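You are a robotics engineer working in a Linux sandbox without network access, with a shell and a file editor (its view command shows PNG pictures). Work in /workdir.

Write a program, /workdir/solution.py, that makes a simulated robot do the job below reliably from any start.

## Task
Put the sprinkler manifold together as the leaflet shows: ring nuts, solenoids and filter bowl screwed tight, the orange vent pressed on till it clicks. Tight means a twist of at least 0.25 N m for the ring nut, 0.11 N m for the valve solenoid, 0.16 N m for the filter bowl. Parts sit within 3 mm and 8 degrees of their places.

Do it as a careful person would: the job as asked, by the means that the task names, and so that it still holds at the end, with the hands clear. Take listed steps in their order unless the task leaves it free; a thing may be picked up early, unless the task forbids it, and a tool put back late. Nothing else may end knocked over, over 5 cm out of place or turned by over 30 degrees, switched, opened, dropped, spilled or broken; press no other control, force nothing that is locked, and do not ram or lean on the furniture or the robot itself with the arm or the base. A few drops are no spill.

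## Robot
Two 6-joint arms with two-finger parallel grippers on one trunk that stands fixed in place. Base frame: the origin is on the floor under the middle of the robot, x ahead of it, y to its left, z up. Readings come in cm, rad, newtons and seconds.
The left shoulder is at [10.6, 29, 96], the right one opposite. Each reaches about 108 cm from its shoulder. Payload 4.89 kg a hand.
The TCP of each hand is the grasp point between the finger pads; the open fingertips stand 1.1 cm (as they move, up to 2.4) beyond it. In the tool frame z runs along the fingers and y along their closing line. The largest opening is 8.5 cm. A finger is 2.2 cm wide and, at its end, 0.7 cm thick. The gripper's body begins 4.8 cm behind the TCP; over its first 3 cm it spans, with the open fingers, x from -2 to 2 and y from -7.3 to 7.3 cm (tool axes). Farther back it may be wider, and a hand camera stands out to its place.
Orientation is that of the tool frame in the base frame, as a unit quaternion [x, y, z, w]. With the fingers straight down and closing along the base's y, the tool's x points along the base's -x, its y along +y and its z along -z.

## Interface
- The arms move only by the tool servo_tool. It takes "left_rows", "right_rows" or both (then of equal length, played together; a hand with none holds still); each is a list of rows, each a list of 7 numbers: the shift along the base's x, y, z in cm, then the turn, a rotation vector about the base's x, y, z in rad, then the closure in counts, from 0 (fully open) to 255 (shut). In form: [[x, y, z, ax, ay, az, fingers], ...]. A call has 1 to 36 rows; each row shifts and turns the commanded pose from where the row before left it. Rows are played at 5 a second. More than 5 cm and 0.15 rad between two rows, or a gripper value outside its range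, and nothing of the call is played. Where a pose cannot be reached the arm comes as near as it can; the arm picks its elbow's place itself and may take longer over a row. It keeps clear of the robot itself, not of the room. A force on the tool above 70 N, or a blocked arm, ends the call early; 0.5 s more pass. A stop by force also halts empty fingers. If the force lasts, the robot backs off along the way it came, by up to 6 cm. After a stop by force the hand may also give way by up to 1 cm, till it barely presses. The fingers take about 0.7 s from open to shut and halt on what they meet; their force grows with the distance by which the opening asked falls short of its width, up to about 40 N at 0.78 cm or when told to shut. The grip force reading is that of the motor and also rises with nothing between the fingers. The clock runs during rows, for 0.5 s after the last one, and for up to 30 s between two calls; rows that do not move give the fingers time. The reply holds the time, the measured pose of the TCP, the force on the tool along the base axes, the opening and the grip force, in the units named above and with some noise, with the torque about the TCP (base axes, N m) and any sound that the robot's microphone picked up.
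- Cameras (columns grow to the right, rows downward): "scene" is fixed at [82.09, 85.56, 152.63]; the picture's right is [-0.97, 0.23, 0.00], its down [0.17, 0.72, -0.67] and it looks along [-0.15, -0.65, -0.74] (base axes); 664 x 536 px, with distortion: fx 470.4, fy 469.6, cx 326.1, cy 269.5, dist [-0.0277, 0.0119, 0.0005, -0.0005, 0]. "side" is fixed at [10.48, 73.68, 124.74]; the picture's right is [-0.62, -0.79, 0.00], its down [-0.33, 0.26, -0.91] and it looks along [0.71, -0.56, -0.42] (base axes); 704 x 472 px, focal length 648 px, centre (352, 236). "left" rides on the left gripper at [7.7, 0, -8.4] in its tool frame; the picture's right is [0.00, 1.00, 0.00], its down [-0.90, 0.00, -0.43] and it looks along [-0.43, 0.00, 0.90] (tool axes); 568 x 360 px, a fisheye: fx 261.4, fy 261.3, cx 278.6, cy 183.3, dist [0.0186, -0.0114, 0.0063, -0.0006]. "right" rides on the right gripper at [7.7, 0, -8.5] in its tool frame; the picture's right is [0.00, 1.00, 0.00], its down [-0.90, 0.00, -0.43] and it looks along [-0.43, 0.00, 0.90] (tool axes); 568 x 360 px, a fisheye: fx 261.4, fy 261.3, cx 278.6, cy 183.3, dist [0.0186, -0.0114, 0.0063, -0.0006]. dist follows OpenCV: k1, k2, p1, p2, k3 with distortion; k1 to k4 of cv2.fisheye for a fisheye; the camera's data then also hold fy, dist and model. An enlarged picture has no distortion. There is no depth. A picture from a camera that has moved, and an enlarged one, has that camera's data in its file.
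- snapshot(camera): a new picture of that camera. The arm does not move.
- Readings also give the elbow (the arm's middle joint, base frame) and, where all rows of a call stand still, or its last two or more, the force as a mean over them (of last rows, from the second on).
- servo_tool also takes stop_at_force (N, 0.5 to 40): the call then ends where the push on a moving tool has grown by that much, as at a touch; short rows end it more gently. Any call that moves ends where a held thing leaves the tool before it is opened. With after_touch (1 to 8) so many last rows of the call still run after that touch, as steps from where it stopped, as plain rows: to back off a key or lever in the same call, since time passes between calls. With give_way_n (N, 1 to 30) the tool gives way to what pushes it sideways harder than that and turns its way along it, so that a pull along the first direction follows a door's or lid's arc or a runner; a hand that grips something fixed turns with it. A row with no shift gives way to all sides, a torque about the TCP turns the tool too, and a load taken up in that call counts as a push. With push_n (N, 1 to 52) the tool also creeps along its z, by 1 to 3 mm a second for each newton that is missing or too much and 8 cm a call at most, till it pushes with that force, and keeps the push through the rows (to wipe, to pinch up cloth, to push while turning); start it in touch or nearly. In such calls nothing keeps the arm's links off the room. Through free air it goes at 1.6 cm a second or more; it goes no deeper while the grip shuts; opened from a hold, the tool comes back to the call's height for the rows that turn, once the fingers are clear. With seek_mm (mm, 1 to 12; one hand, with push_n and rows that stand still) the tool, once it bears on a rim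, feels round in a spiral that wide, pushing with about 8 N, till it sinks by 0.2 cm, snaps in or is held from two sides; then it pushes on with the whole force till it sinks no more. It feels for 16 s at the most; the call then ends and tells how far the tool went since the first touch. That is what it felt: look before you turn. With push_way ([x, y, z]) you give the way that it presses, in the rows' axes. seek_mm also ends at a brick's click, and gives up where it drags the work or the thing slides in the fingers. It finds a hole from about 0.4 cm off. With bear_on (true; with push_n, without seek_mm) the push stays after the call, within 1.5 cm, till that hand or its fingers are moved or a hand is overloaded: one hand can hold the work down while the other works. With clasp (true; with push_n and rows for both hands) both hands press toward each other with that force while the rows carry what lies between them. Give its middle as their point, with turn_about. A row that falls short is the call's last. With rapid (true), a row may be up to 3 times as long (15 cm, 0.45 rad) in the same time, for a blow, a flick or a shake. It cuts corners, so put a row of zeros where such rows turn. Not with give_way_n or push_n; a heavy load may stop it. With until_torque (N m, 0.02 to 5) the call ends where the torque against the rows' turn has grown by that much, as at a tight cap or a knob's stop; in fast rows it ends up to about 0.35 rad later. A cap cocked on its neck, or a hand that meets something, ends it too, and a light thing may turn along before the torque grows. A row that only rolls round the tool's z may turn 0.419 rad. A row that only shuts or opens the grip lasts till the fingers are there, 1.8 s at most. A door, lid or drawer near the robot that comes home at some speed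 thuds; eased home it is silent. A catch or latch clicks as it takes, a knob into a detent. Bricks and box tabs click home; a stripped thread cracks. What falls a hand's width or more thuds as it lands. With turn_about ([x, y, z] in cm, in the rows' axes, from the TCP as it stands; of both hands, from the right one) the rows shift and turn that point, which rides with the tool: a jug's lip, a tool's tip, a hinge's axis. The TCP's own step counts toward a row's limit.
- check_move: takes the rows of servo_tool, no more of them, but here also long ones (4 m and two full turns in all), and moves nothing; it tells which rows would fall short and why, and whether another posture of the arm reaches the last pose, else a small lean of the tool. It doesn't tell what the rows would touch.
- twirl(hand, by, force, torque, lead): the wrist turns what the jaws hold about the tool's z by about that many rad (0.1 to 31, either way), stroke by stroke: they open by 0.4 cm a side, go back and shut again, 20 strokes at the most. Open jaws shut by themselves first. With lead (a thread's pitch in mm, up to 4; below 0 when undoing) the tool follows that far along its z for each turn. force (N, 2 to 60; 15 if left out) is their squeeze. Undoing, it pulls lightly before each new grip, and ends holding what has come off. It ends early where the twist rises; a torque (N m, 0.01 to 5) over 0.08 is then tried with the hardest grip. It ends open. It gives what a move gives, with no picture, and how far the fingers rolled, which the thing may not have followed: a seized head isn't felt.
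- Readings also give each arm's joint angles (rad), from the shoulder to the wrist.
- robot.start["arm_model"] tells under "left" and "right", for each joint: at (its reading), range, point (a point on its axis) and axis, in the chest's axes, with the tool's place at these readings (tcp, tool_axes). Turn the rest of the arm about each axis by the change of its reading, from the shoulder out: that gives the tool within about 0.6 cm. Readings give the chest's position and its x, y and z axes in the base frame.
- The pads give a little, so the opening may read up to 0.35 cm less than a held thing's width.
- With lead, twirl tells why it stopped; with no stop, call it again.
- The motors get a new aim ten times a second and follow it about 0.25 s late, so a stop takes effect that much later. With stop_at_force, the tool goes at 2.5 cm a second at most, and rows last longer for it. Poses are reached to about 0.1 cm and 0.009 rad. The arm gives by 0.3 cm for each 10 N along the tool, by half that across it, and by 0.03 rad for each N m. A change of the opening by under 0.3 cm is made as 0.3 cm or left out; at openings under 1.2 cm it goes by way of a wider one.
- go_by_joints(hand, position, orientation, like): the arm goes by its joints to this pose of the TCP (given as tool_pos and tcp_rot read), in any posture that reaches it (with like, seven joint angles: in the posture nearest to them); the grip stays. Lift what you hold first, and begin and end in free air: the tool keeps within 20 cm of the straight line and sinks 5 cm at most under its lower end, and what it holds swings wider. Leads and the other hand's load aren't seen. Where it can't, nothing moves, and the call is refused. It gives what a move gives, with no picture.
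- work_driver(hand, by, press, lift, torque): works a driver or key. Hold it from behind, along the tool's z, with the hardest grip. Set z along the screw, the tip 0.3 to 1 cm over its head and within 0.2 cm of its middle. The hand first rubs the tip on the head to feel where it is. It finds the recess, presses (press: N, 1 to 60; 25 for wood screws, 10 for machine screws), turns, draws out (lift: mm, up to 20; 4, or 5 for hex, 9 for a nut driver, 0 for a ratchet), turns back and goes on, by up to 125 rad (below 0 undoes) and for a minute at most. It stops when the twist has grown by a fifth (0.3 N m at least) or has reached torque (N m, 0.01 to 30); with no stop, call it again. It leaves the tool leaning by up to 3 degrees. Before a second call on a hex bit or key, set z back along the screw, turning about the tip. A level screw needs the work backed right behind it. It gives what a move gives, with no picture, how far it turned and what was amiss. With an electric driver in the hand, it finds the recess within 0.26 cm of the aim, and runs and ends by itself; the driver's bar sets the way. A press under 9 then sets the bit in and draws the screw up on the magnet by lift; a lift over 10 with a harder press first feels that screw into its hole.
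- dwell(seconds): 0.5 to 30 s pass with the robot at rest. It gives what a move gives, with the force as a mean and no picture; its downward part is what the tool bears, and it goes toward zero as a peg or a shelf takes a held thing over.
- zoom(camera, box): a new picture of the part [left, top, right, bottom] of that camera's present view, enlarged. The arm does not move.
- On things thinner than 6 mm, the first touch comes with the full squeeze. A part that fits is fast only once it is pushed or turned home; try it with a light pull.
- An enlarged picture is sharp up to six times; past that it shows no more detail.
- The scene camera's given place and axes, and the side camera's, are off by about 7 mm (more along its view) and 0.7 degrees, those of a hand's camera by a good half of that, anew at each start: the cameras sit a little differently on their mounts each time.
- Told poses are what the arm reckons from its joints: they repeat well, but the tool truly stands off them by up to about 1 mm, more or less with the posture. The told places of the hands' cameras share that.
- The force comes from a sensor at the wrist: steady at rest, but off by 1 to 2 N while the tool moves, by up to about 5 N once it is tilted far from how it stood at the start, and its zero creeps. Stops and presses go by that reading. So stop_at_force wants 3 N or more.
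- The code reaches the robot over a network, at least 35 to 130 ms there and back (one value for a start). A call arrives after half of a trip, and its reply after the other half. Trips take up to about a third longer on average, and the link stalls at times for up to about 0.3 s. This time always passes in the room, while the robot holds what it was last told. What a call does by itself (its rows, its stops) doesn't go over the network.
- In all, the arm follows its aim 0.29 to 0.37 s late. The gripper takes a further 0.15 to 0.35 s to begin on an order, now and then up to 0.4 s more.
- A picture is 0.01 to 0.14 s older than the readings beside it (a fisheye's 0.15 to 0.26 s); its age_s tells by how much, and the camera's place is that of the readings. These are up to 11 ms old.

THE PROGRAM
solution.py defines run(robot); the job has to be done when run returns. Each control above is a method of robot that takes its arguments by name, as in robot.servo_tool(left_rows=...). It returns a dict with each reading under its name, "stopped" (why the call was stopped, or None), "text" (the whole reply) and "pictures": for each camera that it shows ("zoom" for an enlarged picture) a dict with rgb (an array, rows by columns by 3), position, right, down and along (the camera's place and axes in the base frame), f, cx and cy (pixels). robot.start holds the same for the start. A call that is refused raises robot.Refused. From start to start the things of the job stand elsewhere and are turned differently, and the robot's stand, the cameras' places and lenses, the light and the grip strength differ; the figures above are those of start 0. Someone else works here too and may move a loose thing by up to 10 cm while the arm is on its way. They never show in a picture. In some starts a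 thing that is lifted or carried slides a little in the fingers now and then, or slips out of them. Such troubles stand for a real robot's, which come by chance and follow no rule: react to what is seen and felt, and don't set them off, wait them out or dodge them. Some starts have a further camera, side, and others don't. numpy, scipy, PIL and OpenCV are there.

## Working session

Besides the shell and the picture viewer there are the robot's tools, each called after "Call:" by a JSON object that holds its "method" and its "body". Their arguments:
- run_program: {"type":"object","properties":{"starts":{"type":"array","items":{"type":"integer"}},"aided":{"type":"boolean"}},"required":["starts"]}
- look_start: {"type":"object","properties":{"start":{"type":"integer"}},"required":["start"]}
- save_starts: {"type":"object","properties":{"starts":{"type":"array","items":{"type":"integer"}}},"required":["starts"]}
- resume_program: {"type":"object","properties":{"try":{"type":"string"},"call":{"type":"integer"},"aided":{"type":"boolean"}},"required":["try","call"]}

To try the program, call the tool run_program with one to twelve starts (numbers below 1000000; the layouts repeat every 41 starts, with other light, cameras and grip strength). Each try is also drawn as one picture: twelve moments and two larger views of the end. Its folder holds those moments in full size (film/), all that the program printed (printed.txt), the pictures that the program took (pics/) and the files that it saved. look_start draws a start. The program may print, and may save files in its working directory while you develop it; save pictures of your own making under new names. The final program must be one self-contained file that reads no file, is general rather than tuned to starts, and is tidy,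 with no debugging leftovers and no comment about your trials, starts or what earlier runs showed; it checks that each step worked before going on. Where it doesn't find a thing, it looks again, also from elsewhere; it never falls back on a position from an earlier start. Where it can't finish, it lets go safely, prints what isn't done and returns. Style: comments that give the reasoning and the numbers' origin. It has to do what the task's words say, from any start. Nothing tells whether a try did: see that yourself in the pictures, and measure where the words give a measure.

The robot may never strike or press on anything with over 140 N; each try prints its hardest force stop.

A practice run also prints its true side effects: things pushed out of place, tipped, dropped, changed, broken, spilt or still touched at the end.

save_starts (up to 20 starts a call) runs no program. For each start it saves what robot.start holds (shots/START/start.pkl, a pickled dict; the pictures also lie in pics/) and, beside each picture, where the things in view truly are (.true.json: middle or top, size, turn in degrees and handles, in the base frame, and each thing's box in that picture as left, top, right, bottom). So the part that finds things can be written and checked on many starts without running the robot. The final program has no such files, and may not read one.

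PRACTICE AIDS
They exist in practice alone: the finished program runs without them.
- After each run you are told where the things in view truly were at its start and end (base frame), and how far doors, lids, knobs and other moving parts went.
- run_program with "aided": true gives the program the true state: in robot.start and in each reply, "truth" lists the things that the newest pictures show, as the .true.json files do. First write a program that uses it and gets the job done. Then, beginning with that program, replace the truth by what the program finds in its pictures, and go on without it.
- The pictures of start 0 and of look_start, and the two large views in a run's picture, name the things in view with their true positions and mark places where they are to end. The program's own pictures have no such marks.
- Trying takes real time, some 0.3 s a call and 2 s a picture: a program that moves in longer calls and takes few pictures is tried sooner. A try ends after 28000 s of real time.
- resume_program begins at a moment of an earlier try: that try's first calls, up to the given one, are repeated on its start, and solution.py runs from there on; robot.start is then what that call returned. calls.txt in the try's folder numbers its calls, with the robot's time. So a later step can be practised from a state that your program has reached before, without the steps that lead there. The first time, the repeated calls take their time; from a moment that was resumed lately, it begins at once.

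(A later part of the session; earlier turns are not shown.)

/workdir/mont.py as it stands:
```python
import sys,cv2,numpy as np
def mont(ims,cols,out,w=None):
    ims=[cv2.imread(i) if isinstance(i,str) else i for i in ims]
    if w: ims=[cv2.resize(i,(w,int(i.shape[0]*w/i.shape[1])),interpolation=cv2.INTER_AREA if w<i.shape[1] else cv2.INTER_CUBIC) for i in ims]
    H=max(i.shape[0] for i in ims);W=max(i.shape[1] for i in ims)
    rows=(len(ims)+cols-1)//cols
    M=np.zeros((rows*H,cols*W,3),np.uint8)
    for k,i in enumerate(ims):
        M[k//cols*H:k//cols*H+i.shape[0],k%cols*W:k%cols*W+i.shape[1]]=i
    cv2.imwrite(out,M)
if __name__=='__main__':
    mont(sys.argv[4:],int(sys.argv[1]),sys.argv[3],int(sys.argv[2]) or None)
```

View /workdir/tmp/m.png

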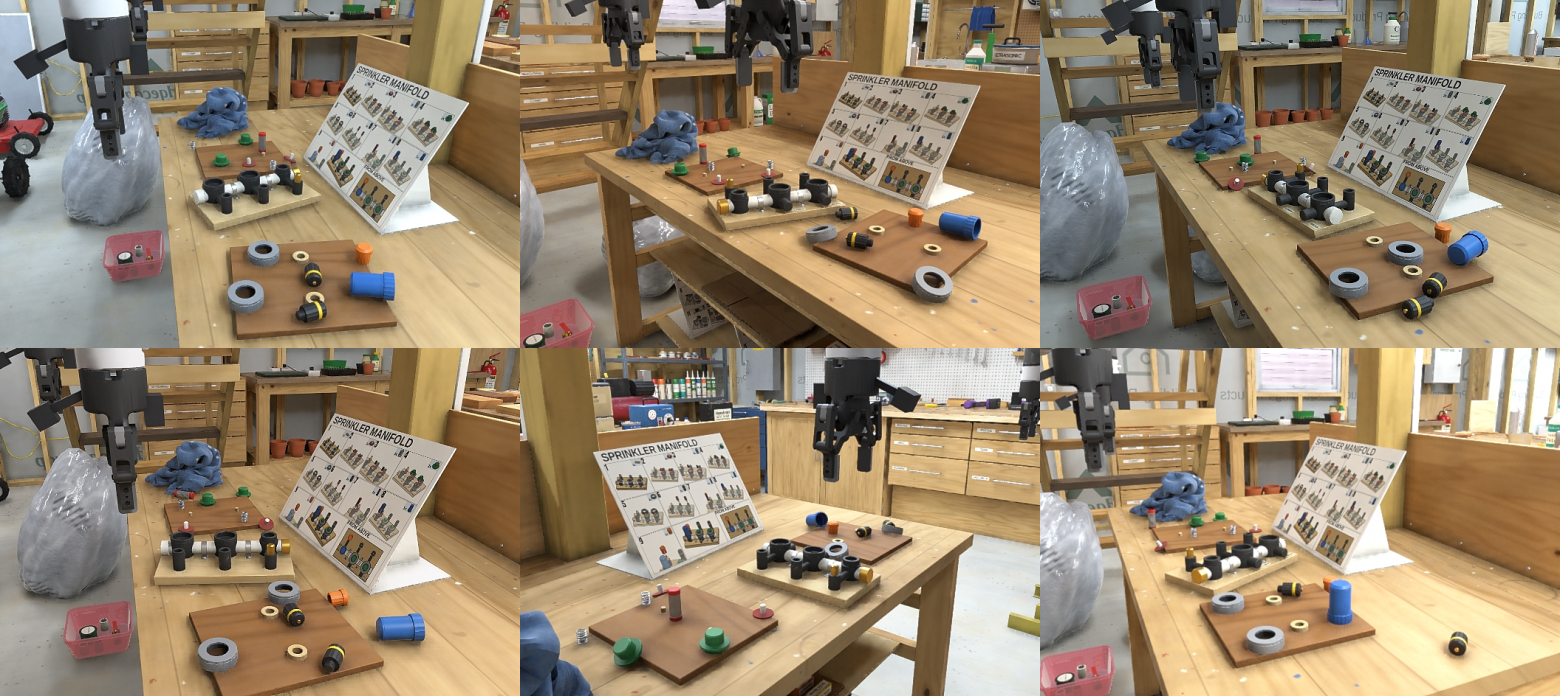

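View /workdir/tmp/m2.png

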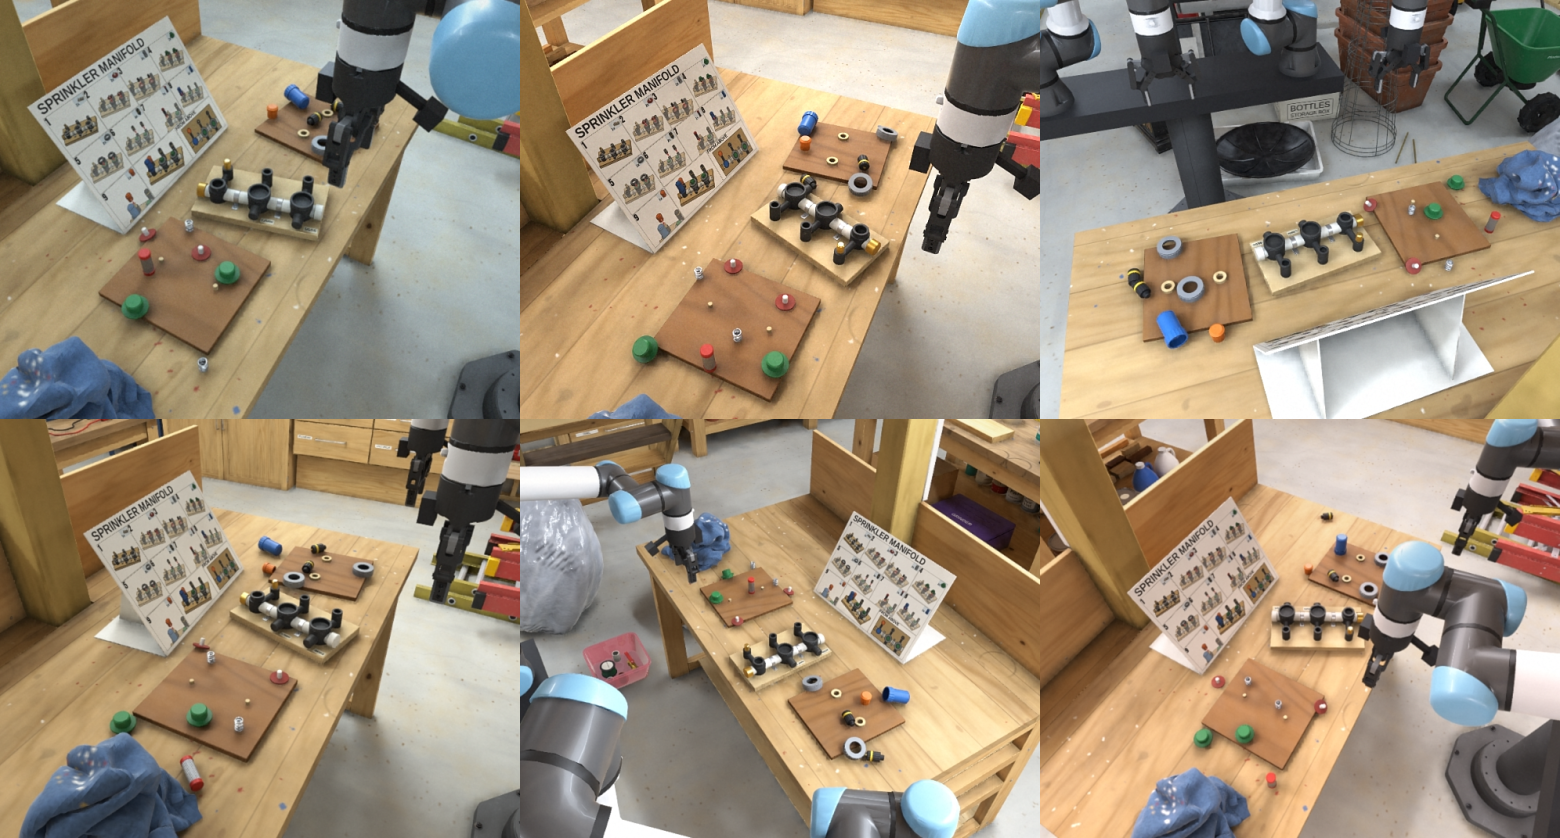

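View /workdir/tmp/m3.png

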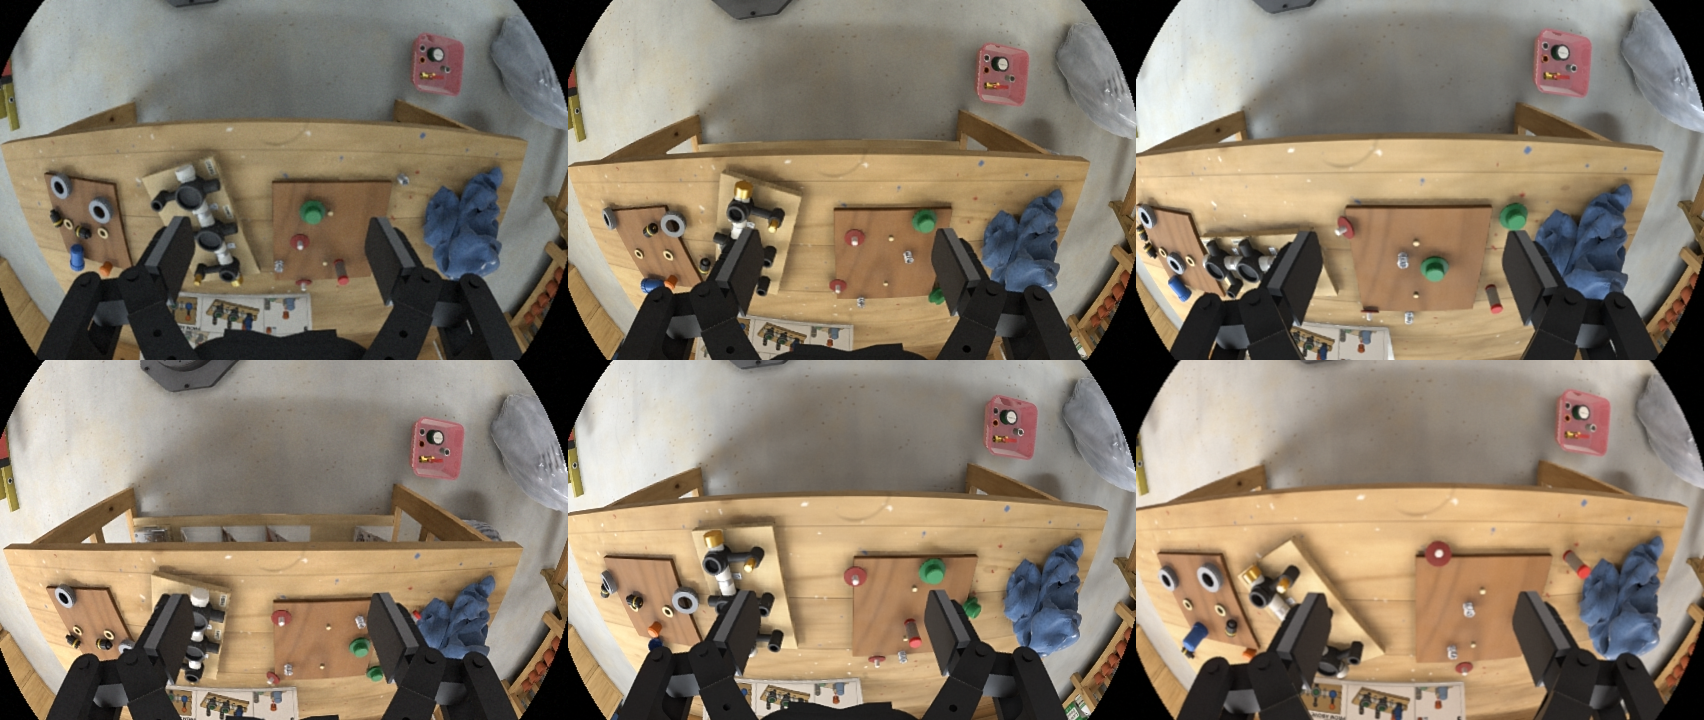

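```bash
cd /workdir; python3 - <<'EOF'
import pickle,numpy as np
from scipy.spatial.transform import Rotation as R
np.set_printoptions(precision=3,suppress=True,linewidth=200)
for s in range(0,28,2):
    st=pickle.load(open(f'shots/{s}/start.pkl','rb'))
    for h in ['left','right']:
        p=st['pictures'][h];Rt=R.from_quat(st[h+'_tcp_rot']).as_matrix()
        print(s,h,Rt.T@(p['position']-st[h+'_tool_pos']),Rt.T@p['along'],Rt.T@p['right'],p['f'],p['cx'],p['cy'],p['dist'],p['rgb'].shape, st[h+'_tcp_rot'])
print(st['arm_model']['left'])
EOF
cat > solution.py <<'EOF'
import numpy as np, time
from scipy.spatial.transform import Rotation as R
class B:
    def __init__(s,robot):
        s.r=robot; s.last=robot.start; s.g={'left':0,'right':0}
    def pose(s,h):
        return np.array(s.last[h+'_tool_pos']),R.from_quat(s.last[h+'_tcp_rot'])
    def move(s,h,p,rot,**kw):
        p0,r0=s.pose(h)
        d=np.array(p)-p0; w=(rot*r0.inv()).as_rotvec()
        n=int(max(1,np.ceil(np.linalg.norm(d)/4),np.ceil(np.linalg.norm(w)/0.14)))
        rows=[list(d/n)+list(w/n)+[s.g[h]]]*n
        t=time.time()
        s.last=s.r.servo_tool(**{h+'_rows':rows},**kw)
        p1,r1=s.pose(h)
        print('move',h,n,np.round(p1-p,3),np.round((r1*rot.inv()).as_rotvec(),4),s.last['stopped'],s.last['time'],round(time.time()-t,2),list(s.last.get('pictures',{})))
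DOWN=R.from_quat([0,1,0,0])
def run(robot):
    b=B(robot)
    b.move('left',[72,24,100],R.from_rotvec([0,-0.5,0])*DOWN)
    print(b.last['text'])
    b.move('left',[72,24,100],R.from_rotvec([0,-0.5,0])*DOWN)
    b.move('left',[72,24,100],R.from_rotvec([0,-0.5,0])*DOWN)
    t=time.time();r=robot.snapshot(camera='left'); print(time.time()-t, r['text'], list(r))
    b.move('left',[80,24,100],R.from_rotvec([0,-1.0,0])*DOWN)
    r=robot.snapshot(camera='left')
    t=time.time();r=robot.zoom(camera='left',box=[180,60,380,200]); print(time.time()-t, r['text'], list(r))
    print({a:(b if a!='rgb' else b.shape) for a,b in r['pictures']['zoom'].items()})
    r=robot.zoom(camera='left',box=[0,0,568,360]); print(r['text'])
    print({a:(b if a!='rgb' else b.shape) for a,b in r['pictures']['zoom'].items()})
    r=robot.zoom(camera='left',box=[100,50,160,110]); print(r['text'])
    print({a:(b if a!='rgb' else b.shape) for a,b in r['pictures']['zoom'].items()})
    r=robot.check_move(left_rows=[[0,0,-10,0,1.0,0,0],[50,0,0,0,0,0,0]]); print(r['text'],list(r))
EOF
```

```text
0 left [ 7.69 -0.16 -8.42] [-0.431  0.     0.902] [ 0.001  1.    -0.   ] 261.4 278.6 183.3 [ 0.019 -0.011  0.006 -0.001] (360, 568, 3) [0.0, 1.0, 0.0, 0.0]
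0 right [ 7.774 -0.1   -8.525] [-0.43   0.001  0.903] [ 0.     1.    -0.001] 261.4 278.6 183.3 [ 0.019 -0.011  0.006 -0.001] (360, 568, 3) [-0.003, 1.0, -0.001, 0.001]
2 left [ 7.623 -0.12  -8.445] [-0.429  0.     0.903] [-0.002  1.    -0.001] 261.4 278.6 183.3 [ 0.019 -0.011  0.006 -0.001] (360, 568, 3) [0.0, 1.0, 0.0, 0.001]
2 right [ 7.74 -0.08 -8.49] [-0.43   0.     0.903] [-0.  1. -0.] 261.4 278.6 183.3 [ 0.019 -0.011  0.006 -0.001] (360, 568, 3) [0.0, 1.0, 0.0, 0.0]
4 left [ 7.82  0.13 -8.41] [-0.432  0.001  0.902] [-0.     1.    -0.001] 261.4 278.6 183.3 [ 0.019 -0.011  0.006 -0.001] (360, 568, 3) [0.0, 1.0, 0.0, 0.0]
4 right [ 7.65  0.14 -8.48] [-0.432  0.001  0.902] [ 0.     1.    -0.001] 261.4 278.6 183.3 [ 0.019 -0.011  0.006 -0.001] (360, 568, 3) [0.0, 1.0, 0.0, 0.0]
6 left [ 7.69  0.11 -8.42] [-0.43  -0.002  0.903] [-0.001  1.     0.002] 261.4 278.6 183.3 [ 0.019 -0.011  0.006 -0.001] (360, 568, 3) [0.0, 1.0, 0.0, 0.0]
6 right [ 7.63  0.06 -8.5 ] [-0.43  -0.002  0.902] [-0.001  1.     0.001] 261.4 278.6 183.3 [ 0.019 -0.011  0.006 -0.001] (360, 568, 3) [0.0, 1.0, 0.0, 0.0]
8 left [ 7.63 -0.1  -8.46] [-0.43   0.001  0.903] [-0.001  1.    -0.001] 261.4 278.6 183.3 [ 0.019 -0.011  0.006 -0.001] (360, 568, 3) [0.0, 1.0, 0.0, 0.0]
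8 right [ 7.73 -0.08 -8.45] [-0.43   0.001  0.903] [-0.001  1.    -0.002] 261.4 278.6 183.3 [ 0.019 -0.011  0.006 -0.001] (360, 568, 3) [0.0, 1.0, 0.0, 0.0]
10 left [ 7.65   0.125 -8.42 ] [-0.431  0.001  0.902] [ 0.001  1.    -0.001] 261.4 278.6 183.3 [ 0.019 -0.011  0.006 -0.001] (360, 568, 3) [0.001, 1.0, 0.0, 0.0]
10 right [ 7.543  0.033 -8.525] [-0.431  0.     0.903] [ 0.  1. -0.] 261.4 278.6 183.3 [ 0.019 -0.011  0.006 -0.001] (360, 568, 3) [0.0, 1.0, -0.001, 0.001]
12 left [ 7.64   0.106 -8.43 ] [-0.43  -0.001  0.903] [0.    1.    0.002] 261.4 278.6 183.3 [ 0.019 -0.011  0.006 -0.001] (360, 568, 3) [0.002, 1.0, 0.001, 0.0]
12 right [ 7.58  0.   -8.5 ] [-0.431 -0.002  0.902] [-0.     1.     0.002] 261.4 278.6 183.3 [ 0.019 -0.011  0.006 -0.001] (360, 568, 3) [0.0, 1.0, 0.0, 0.0]
14 left [ 7.59 -0.14 -8.2 ] [-0.43   0.001  0.903] [-0.     1.    -0.001] 261.4 278.6 183.3 [ 0.019 -0.011  0.006 -0.001] (360, 568, 3) [0.0, 1.0, 0.0, 0.0]
14 right [ 7.78 -0.04 -8.53] [-0.431  0.001  0.902] [-0.001  1.    -0.001] 261.4 278.6 183.3 [ 0.019 -0.011  0.006 -0.001] (360, 568, 3) [0.0, 1.0, 0.0, 0.0]
16 left [ 7.82 -0.05 -8.41] [-0.43   0.     0.903] [0.002 1.    0.001] 261.4 278.6 183.3 [ 0.019 -0.011  0.006 -0.001] (360, 568, 3) [0.0, 1.0, 0.0, 0.0]
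16 right [ 7.807  0.09  -8.494] [-0.43   0.     0.903] [0.002 1.    0.001] 261.4 278.6 183.3 [ 0.019 -0.011  0.006 -0.001] (360, 568, 3) [0.0, 1.0, 0.0, -0.001]
18 left [ 7.81 -0.01 -8.42] [-0.431 -0.001  0.902] [-0.001  1.     0.   ] 261.4 278.6 183.3 [ 0.019 -0.011  0.006 -0.001] (360, 568, 3) [0.0, 1.0, 0.0, 0.0]
18 right [ 7.74   0.098 -8.49 ] [-0.43  -0.001  0.903] [-0.001  1.     0.   ] 261.4 278.6 183.3 [ 0.019 -0.011  0.006 -0.001] (360, 568, 3) [0.001, 1.0, -0.001, 0.0]
20 left [ 7.527 -0.053 -8.425] [-0.43   0.     0.903] [-0.  1. -0.] 261.4 278.6 183.3 [ 0.019 -0.011  0.006 -0.001] (360, 568, 3) [0.0, 1.0, 0.001, -0.001]
20 right [ 7.663 -0.113 -8.506] [-0.429 -0.001  0.903] [-0.     1.     0.001] 261.4 278.6 183.3 [ 0.019 -0.011  0.006 -0.001] (360, 568, 3) [0.0, 1.0, 0.001, 0.001]
22 left [ 7.603 -0.07  -8.415] [-0.429 -0.002  0.903] [-0.     1.     0.002] 261.4 278.6 183.3 [ 0.019 -0.011  0.006 -0.001] (360, 568, 3) [0.0, 1.0, 0.0, 0.001]
22 right [ 7.72 -0.09 -8.51] [-0.43  -0.001  0.903] [-0.001  1.     0.001] 261.4 278.6 183.3 [ 0.019 -0.011  0.006 -0.001] (360, 568, 3) [0.0, 1.0, 0.0, 0.0]
24 left [ 7.837  0.02  -8.404] [-0.431 -0.001  0.902] [-0.001  1.     0.   ] 261.4 278.6 183.3 [ 0.019 -0.011  0.006 -0.001] (360, 568, 3) [0.0, 1.0, 0.0, -0.001]
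24 right [ 7.7   0.11 -8.48] [-0.43  -0.001  0.902] [-0.     1.     0.001] 261.4 278.6 183.3 [ 0.019 -0.011  0.006 -0.001] (360, 568, 3) [0.0, 1.0, 0.0, 0.0]
26 left [ 7.57  0.04 -8.44] [-0.43  -0.     0.903] [-0.  1.  0.] 261.4 278.6 183.3 [ 0.019 -0.011  0.006 -0.001] (360, 568, 3) [0.0, 1.0, 0.0, 0.0]
26 right [ 7.623 -0.103 -8.525] [-0.429 -0.001  0.903] [-0.001  1.     0.001] 261.4 278.6 183.3 [ 0.019 -0.011  0.006 -0.001] (360, 568, 3) [0.0, 1.0, 0.001, 0.001]
{'at': [-0.35099, -0.07051, 0.0, 2.00346, 1.9333, 1.5708, -0.35064], 'range': [[-2.96706, 2.96706], [-1.65806, 1.95477], [0.0, 0.0], [0.03491, 2.86234], [-1.15192, 4.76475], [-2.96706, 2.96706], [-3.05433, 3.05433]], 'point': [[6.0, 42.0, 0.0], [10.75, 29.04, 0.0], [10.75, 29.04, 0.0], [3.43, 40.31, 42.39], [37.85, 52.92, 28.5], [42.22, 40.99, 28.5], [51.61, 44.43, 18.51]], 'axis': [[0.0, 0.0, -1.0], [-0.3439, 0.939, 0.0], [0.0, 0.0, 0.0], [-0.3439, 0.939, 0.0], [0.3439, -0.939, 0.0], [0.939, 0.3439, 0.0003], [-0.0003, 0.0, 1.0]], 'slides': [False, False, False, False, False, False, False], 'tcp': [51.62, 44.43, 4.3], 'tool_axes': [[-1.0, -0.0004, -0.0003], [-0.0004, 1.0, 0.0], [0.0003, 0.0, -1.0]]}
```

Call:
{"method": "run_program", "body": {"starts": [0]}}

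```text
start 0: the program ran to its end; ended at 6 s after 10 calls; force stops 0; side effects: none; picture: runs/004_start0/film.png
truly, at the start (base frame, cm): sprinkler manifold middle [76.1, 17.9, 77.5], turned -91.0 degrees; valve diaphragm middle [79.9, 38.9, 76.2], turned 171.0 degrees; bonnet spring middle [78.1, 59.8, 74.8], turned 179.0 degrees; valve bonnet middle [69.9, 53.6, 76.2], turned 18.0 degrees; valve diaphragm middle [94.7, 41.5, 76.2], turned -52.0 degrees; bonnet spring middle [97.0, 46.5, 75.1], turned -147.0 degrees; valve bonnet middle [83.6, 51.7, 76.6], turned 16.0 degrees; filter screen middle [87.4, 57.4, 78.1], turned -55.0 degrees; ring nut middle [76.0, -10.9, 76.1], turned 27.0 degrees; valve solenoid middle [87.2, -11.5, 76.5], turned 1.0 degrees; ring nut middle [76.6, -20.7, 76.1], turned 82.0 degrees; valve solenoid middle [85.2, -0.5, 76.5], turned 85.0 degrees; filter bowl middle [91.0, -16.2, 78.5], turned -89.0 degrees; air vent middle [93.7, -8.3, 76.8], turned 97.0 degrees; parts board middle [83.0, 46.5, 75.0], turned -90.0 degrees; parts board middle [82.6, -10.8, 75.0], turned -89.0 degrees
truly, at the end (base frame, cm): sprinkler manifold middle [76.1, 17.9, 77.5], turned -91.0 degrees; valve diaphragm middle [79.9, 38.9, 76.2], turned 171.0 degrees; bonnet spring middle [78.1, 59.8, 74.8], turned 179.0 degrees; valve bonnet middle [69.9, 53.6, 76.2], turned 18.0 degrees; valve diaphragm middle [94.7, 41.5, 76.2], turned -52.0 degrees; bonnet spring middle [97.0, 46.5, 75.1], turned -147.0 degrees; valve bonnet middle [83.6, 51.7, 76.6], turned 16.0 degrees; filter screen middle [87.4, 57.4, 78.1], turned -55.0 degrees; ring nut middle [76.0, -10.9, 76.1], turned 27.0 degrees; valve solenoid middle [87.2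, -11.5, 76.5], turned 1.0 degrees; ring nut middle [76.6, -20.7, 76.1], turned 82.0 degrees; valve solenoid middle [85.2, -0.5, 76.5], turned 85.0 degrees; filter bowl middle [91.0, -16.2, 78.5], turned -89.0 degrees; air vent middle [93.7, -8.3, 76.8], turned 97.0 degrees; parts board middle [83.0, 46.5, 75.0], turned -90.0 degrees; leaflet middle [111.7, 25.7, 87.3], turned -87.0 degrees
move left 7 [ 0.04  0.   -0.01] [ 0.     -0.0011  0.    ] None 2.1 1.91 []
time: 2.1
left_tool_pos: [72.04, 24.0, 99.99]
left_tcp_rot: [0.0, 0.969, 0.0, 0.248]
left_ft_force: [0.1, -1.3, -0.5]
left_moment: [0.14, -0.01, 0.03]
left_finger_gap: 8.52
left_grasp_force: 0.0
left_joint angles: [0.082, 0.316, 0.0, 1.789, 2.604, 1.611, 0.073]
left_elbow: [19.11, 40.2, 136.39]
right_tool_pos: [55.4, -8.23, 109.02]
right_tcp_rot: [-0.003, 1.0, -0.001, 0.001]
right_ft_force: [0.3, -0.1, 0.4]
right_moment: [0.03, 0.04, -0.01]
right_finger_gap: 8.52
right_grasp_force: 0.1
right_joint angles: [0.375, 0.222, 0.0, 1.457, 1.679, 1.573, 0.368]
right_elbow: [14.41, -37.9, 137.49]
left joints allow a turn about the tool's z of: [3.142, -2.967]
chest position: [-0.01, -0.01, 95.99]
chest axes: [[1.0, -0.0001, 0.0], [0.0001, 1.0, 0.0001], [0.0, -0.0001, 1.0]]
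move left 1 [ 0.04  0.01 -0.01] [-0.0019 -0.003  -0.0005] None 3.1 0.86 []
move left 1 [-0.03 -0.02  0.  ] [ 0.0005  0.0071 -0.0019] None 4.0 0.79 []
1.9897537231445312 taken ['stopped', 'text', 'taken', 'pictures']
move left 4 [ 0.02 -0.01  0.01] [ 0.0033 -0.0016  0.0064] None 5.7 1.43 []
1.2755894660949707 2.50 times; it has an f, cx and cy of its own ['stopped', 'text', '2.50 times; it has an f, cx and cy of its own', 'pictures']
{'position': array([68.76, 23.76, 98.03]), 'right': array([-0.0075,  1.    ,  0.004 ]), 'down': array([ 0.1214, -0.003 ,  0.9926]), 'along': array([ 0.9926,  0.0078, -0.1214]), 'f': 653.5, 'cx': 279.5, 'cy': 437.3, 'age_s': 0.216, 'rgb': (568, 568, 3)}
0.51 times; it has an f, cx and cy of its own
{'position': array([68.76, 23.76, 98.02]), 'right': array([-0.0075,  1.    ,  0.004 ]), 'down': array([ 0.1211, -0.003 ,  0.9927]), 'along': array([ 0.9926,  0.0078, -0.1211]), 'f': 132.4, 'cx': 283.8, 'cy': 283.8, 'age_s': 0.196, 'rgb': (568, 568, 3)}
5.40 times; it has an f, cx and cy of its own
{'position': array([68.77, 23.76, 98.01]), 'right': array([-0.0075,  1.    ,  0.004 ]), 'down': array([ 0.121 , -0.0031,  0.9927]), 'along': array([ 0.9927,  0.0079, -0.121 ]), 'f': 1411.7, 'cx': 1273.3, 'cy': 977.5, 'age_s': 0.209, 'rgb': (568, 568, 3)}
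left hand would fall short: row 2 (row 2: joint 3 at its end (1 is at the shoulder); short by 35.1 cm and 0.0 rad; no clear posture reaches the last pose from here) ['stopped', 'text', 'left hand would fall short', 'pictures']
```

```bash
cd /workdir; ls runs/004_start0/pics; python3 mont.py 3 0 tmp/m.png runs/004_start0/pics/00[1-9]*.png
```

```text
000_left.json
000_left.png
000_right.json
000_right.png
000_scene.json
000_scene.png
000_side.json
000_side.png
004_left.json
004_left.png
007_left.json
007_left.png
008_zoom.json
008_zoom.png
009_zoom.json
009_zoom.png
010_zoom.json
010_zoom.png
```

View /workdir/tmp/m.png

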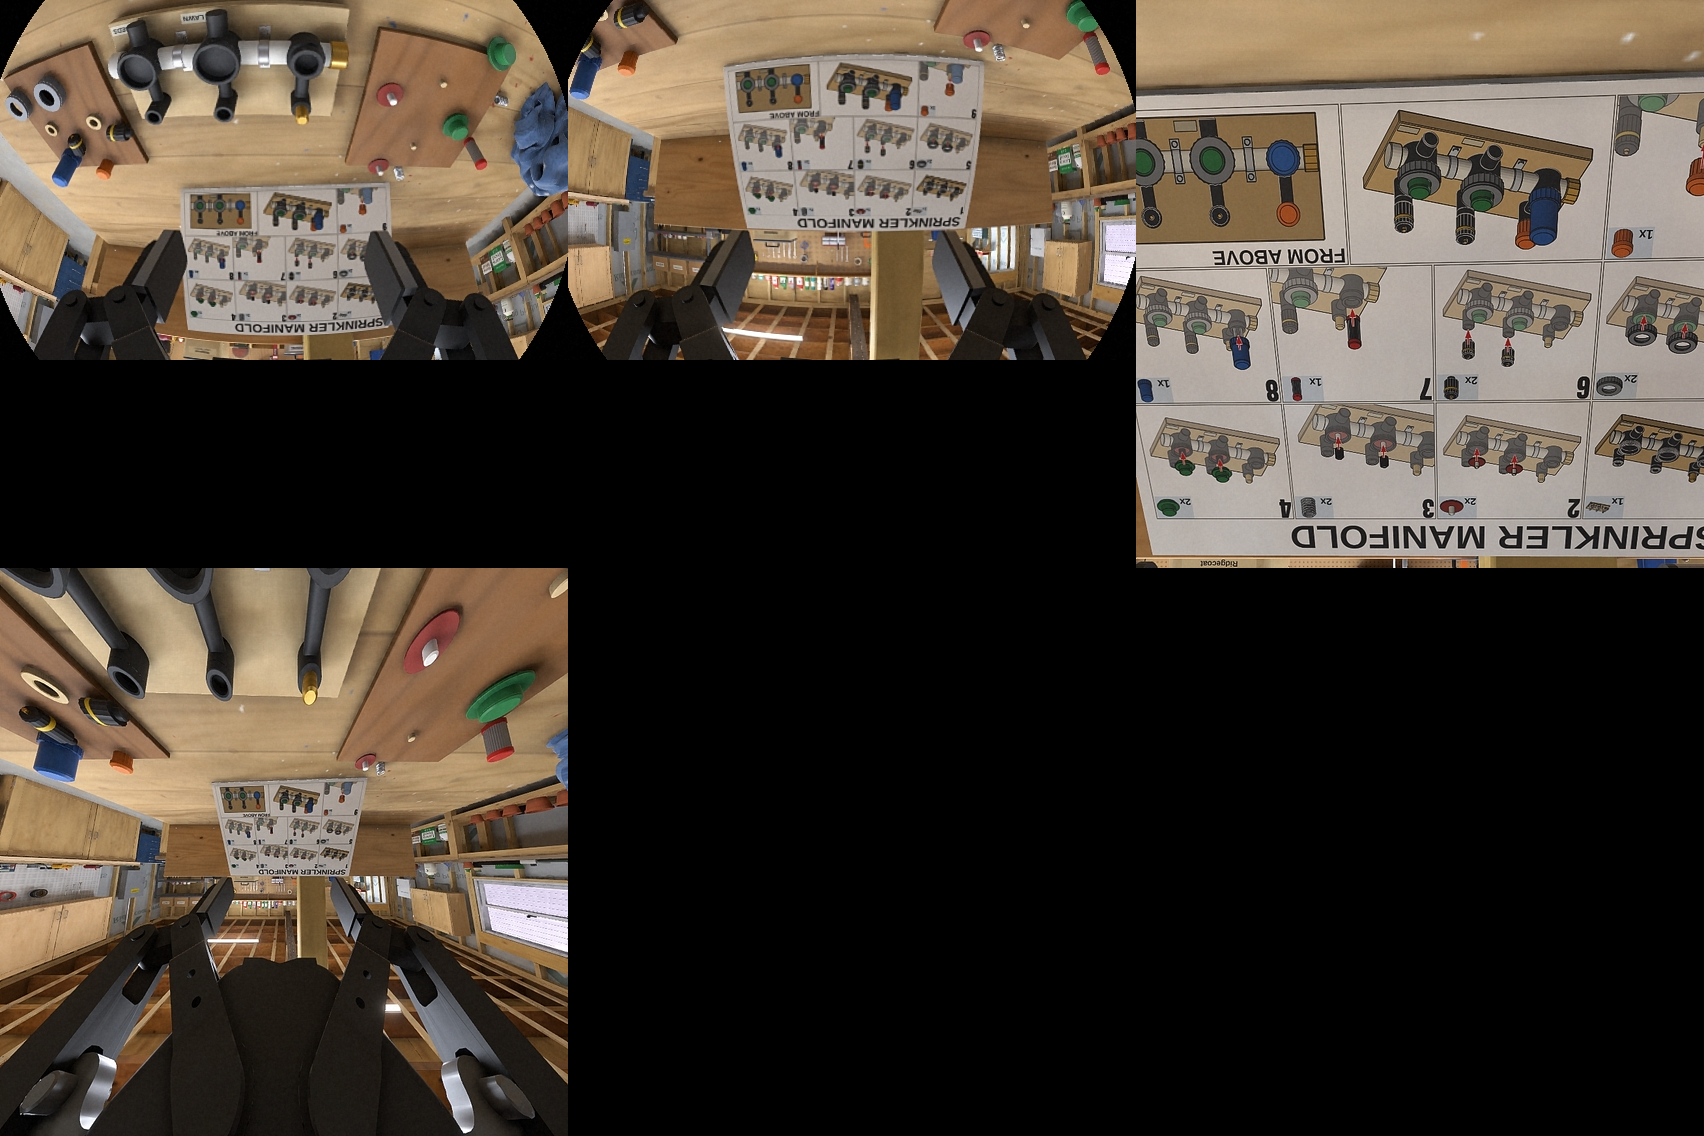

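```bash
cd /workdir; mkdir -p dev; cat > dev/xlib.py <<'EOF'
import numpy as np, time, cv2, pickle
from scipy.spatial.transform import Rotation as R
UP=np.array([0,0,1.0])
DOWN=np.diag([-1.0,1.0,-1.0])
def rot(v): return cv2.Rodrigues(np.asarray(v,float))[0]
def rotvec(M): return R.from_matrix(M).as_rotvec()
def unit(v): v=np.asarray(v,float); return v/np.linalg.norm(v)
def ori(yaw,pitch=0.0,roll=0.0):
    "yaw about base z from the default; pitch>0 lifts the camera side"
    return rot([0,0,yaw])@DOWN@rot([0,pitch,0])@rot([roll,0,0])
class Hand:
    def __init__(s,robot,side):
        s.r=robot; s.side=side; s.last=robot.start; s.g=0; s.k=[0,1,3,4,5,6]
        m=robot.start['arm_model'][side]
        c=np.array(robot.start['chest position'])
        s.q0=np.array(m['at'])[s.k]; s.P=np.array(m['point'])[s.k]+c; s.A=np.array([unit(a) for a in np.array(m['axis'])[s.k]])
        s.rng=np.array(m['range'])[s.k]; s.tcp0=np.array(m['tcp'])+c; s.R0=np.array(m['tool_axes']).T
        s.log=[]
        s.cmd=(s.pos,s.rot)
    @property
    def pos(s): return np.array(s.last[s.side+'_tool_pos'])
    @property
    def rot(s): return R.from_quat(s.last[s.side+'_tcp_rot']).as_matrix()
    @property
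    def q(s): return np.array(s.last[s.side+'_joint angles'])[s.k]
    @property
    def gap(s): return s.last[s.side+'_finger_gap']
    @property
    def force(s): return np.array(s.last[s.side+'_ft_force'])
    def fk(s,q):
        M=np.eye(3);t=np.zeros(3);P=[];A=[]
        for p,a,d in zip(s.P,s.A,q-s.q0):
            P.append(M@p+t);A.append(M@a)
            E=rot(a*d); t=t+M@(p-E@p); M=M@E
        return M@s.tcp0+t,M@s.R0,np.array(P),np.array(A)
    def ik(s,p,M,q=None):
        q=(s.q if q is None else q).copy()
        for _ in range(60):
            p1,M1,P,A=s.fk(q)
            e=np.r_[(p-p1)/30,rotvec(M@M1.T)]
            if np.abs(e).max()<1e-4: break
            J=np.r_[np.cross(A,p1-P).T/30,A.T]
            d=np.linalg.solve(J.T@J+1e-4*np.eye(6),J.T@e)
            q+=d*min(1,0.4/np.abs(d).max())
        else: return None
        q[5]=(q[5]+np.pi)%(2*np.pi)-np.pi
        if (q<s.rng[:,0]+0.02).any() or (q>s.rng[:,1]-0.02).any(): return None
        return q
    def call(s,name,**kw):
        s.last=getattr(s.r,name)(**kw); return s.last
    def rows(s,rows,**kw):
        for i in range(0,len(rows),36):
            s.call('servo_tool',**{s.side+'_rows':[[float(x) for x in r] for r in rows[i:i+36]]},**kw)
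            if s.last['stopped']: break
        return s.last['stopped']
    def move(s,p,M=None,step=4.5,tail=0,say=True,**kw):
        p=np.array(p,float); p0,M0=s.pos,s.rot
        if M is None: M=M0
        q0=s.q; q1=s.ik(p,M)
        if q1 is None: print('UNREACHABLE',p); return 'unreachable'
        big=np.abs(q1-q0)[3:].max()>0.3
        n=int(max(1,np.ceil(np.linalg.norm(p-p0)/step)))
        while True:
            Ms=[M0]+[s.fk(q0+(q1-q0)*i/n)[1] if big else rot(rotvec(M@M0.T)*i/n)@M0 for i in range(1,n)]+[M]
            W=[rotvec(b@a.T) for a,b in zip(Ms,Ms[1:])]
            if max(np.linalg.norm(w) for w in W)<0.148: break
            n+=1
        rows=[list((p-p0)/n)+list(w)+[s.g] for w in W]+[[0]*6+[s.g]]*tail
        st=s.rows(rows,**kw)
        if say: print('move',s.side,n,'err',np.round(s.pos-p,2),np.round(rotvec(s.rot@M.T),3),'pos',s.pos,'F',s.force,st,s.last['time'])
        return st
    def grip(s,g,n=1,**kw):
        s.g=g; st=s.rows([[0]*6+[g]]*n,**kw)
        print('grip',g,'gap',s.gap,'gf',s.last[s.side+'_grasp_force'],'pos',s.pos,'F',s.force,st,s.last['time'])
    def campose(s):
        M=s.rot@np.array([[0,-0.9026,-0.4305],[1,0,0],[0,-0.4305,0.9026]]); return s.pos+s.rot@[7.7,0,-8.45],M
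    def look(s,X,rad,tag=''):
        c,M=s.campose(); v=M.T@(np.array(X)-c); d=np.linalg.norm(v)
        th=np.arccos(v[2]/d); u=v[:2]/max(1e-9,np.linalg.norm(v[:2]))*th*261.4+[278.6,183.3]
        h=261.4*np.arctan(rad/d)
        box=[max(0,u[0]-h),max(0,u[1]-h),min(568,u[0]+h),min(360,u[1]+h)]
        return s.zoom(box,tag)
    def zoom(s,box,tag=''):
        r=s.r.zoom(camera=s.side,box=[int(round(b)) for b in box]); pic=r['pictures']['zoom']
        s.log.append(dict(pic=pic,tag=tag,pos=s.pos,rot=s.rot,q=s.q,gap=s.gap,side=s.side,truth=r.get('truth')))
        return pic
    def view(s,X,dist,yaw,pitch=0.0,roll=0.0,off=0.2,**kw):
        "puts X at dist from the camera, off rad above the picture's middle"
        M=ori(yaw,pitch,roll); a=0.4450-off
        ray=M@[-np.sin(a),0,np.cos(a)]
        return s.move(np.array(X)-ray*dist-M@[7.7,0,-8.45],M,**kw)
def find(robot,name):
    return [t for t in robot.start['truth'] if t['name']==name]
EOF
cat > dev/x1.py <<'EOF'
def run(robot):
    t0=time.time()
    L=Hand(robot,'left');Rr=Hand(robot,'right')
    C=np.array(find(robot,'sprinkler manifold')[0]['centre'])
    for H in (L,Rr):
        home=H.pos,H.rot
        for yaw,pitch,roll,d in [(0,0,0,32),(1.3,0,0,32),(1.3,-0.5,0,26),(0,0.2,0,30),(0,-0.6,0,26),(-1.3,-0.5,0,26),(-1.3,0,0,32),(-0.6,0,0.4,28),(0.6,0,-0.4,28)]:
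            H.view(C,d,yaw,pitch,roll)
            H.look(C,15,'cal')
        if H is L:
            H.view([111,25.7,87],30,0,-0.85)
            H.look([111,25.7,87],20,'leaf')
            for y in (38,26,14):
                for x,z in ((115,94),(107,80)):
                    H.look([x,y,z],7.5,'leaf')
        H.move(*home)
    pickle.dump(dict(start={k:v for k,v in robot.start.items() if k!='pictures'},log=L.log+Rr.log),open('log.pkl','wb'))
    print('real',t0,time.time())
EOF
cat dev/xlib.py dev/x1.py > solution.py
```

```text
(no output)
```

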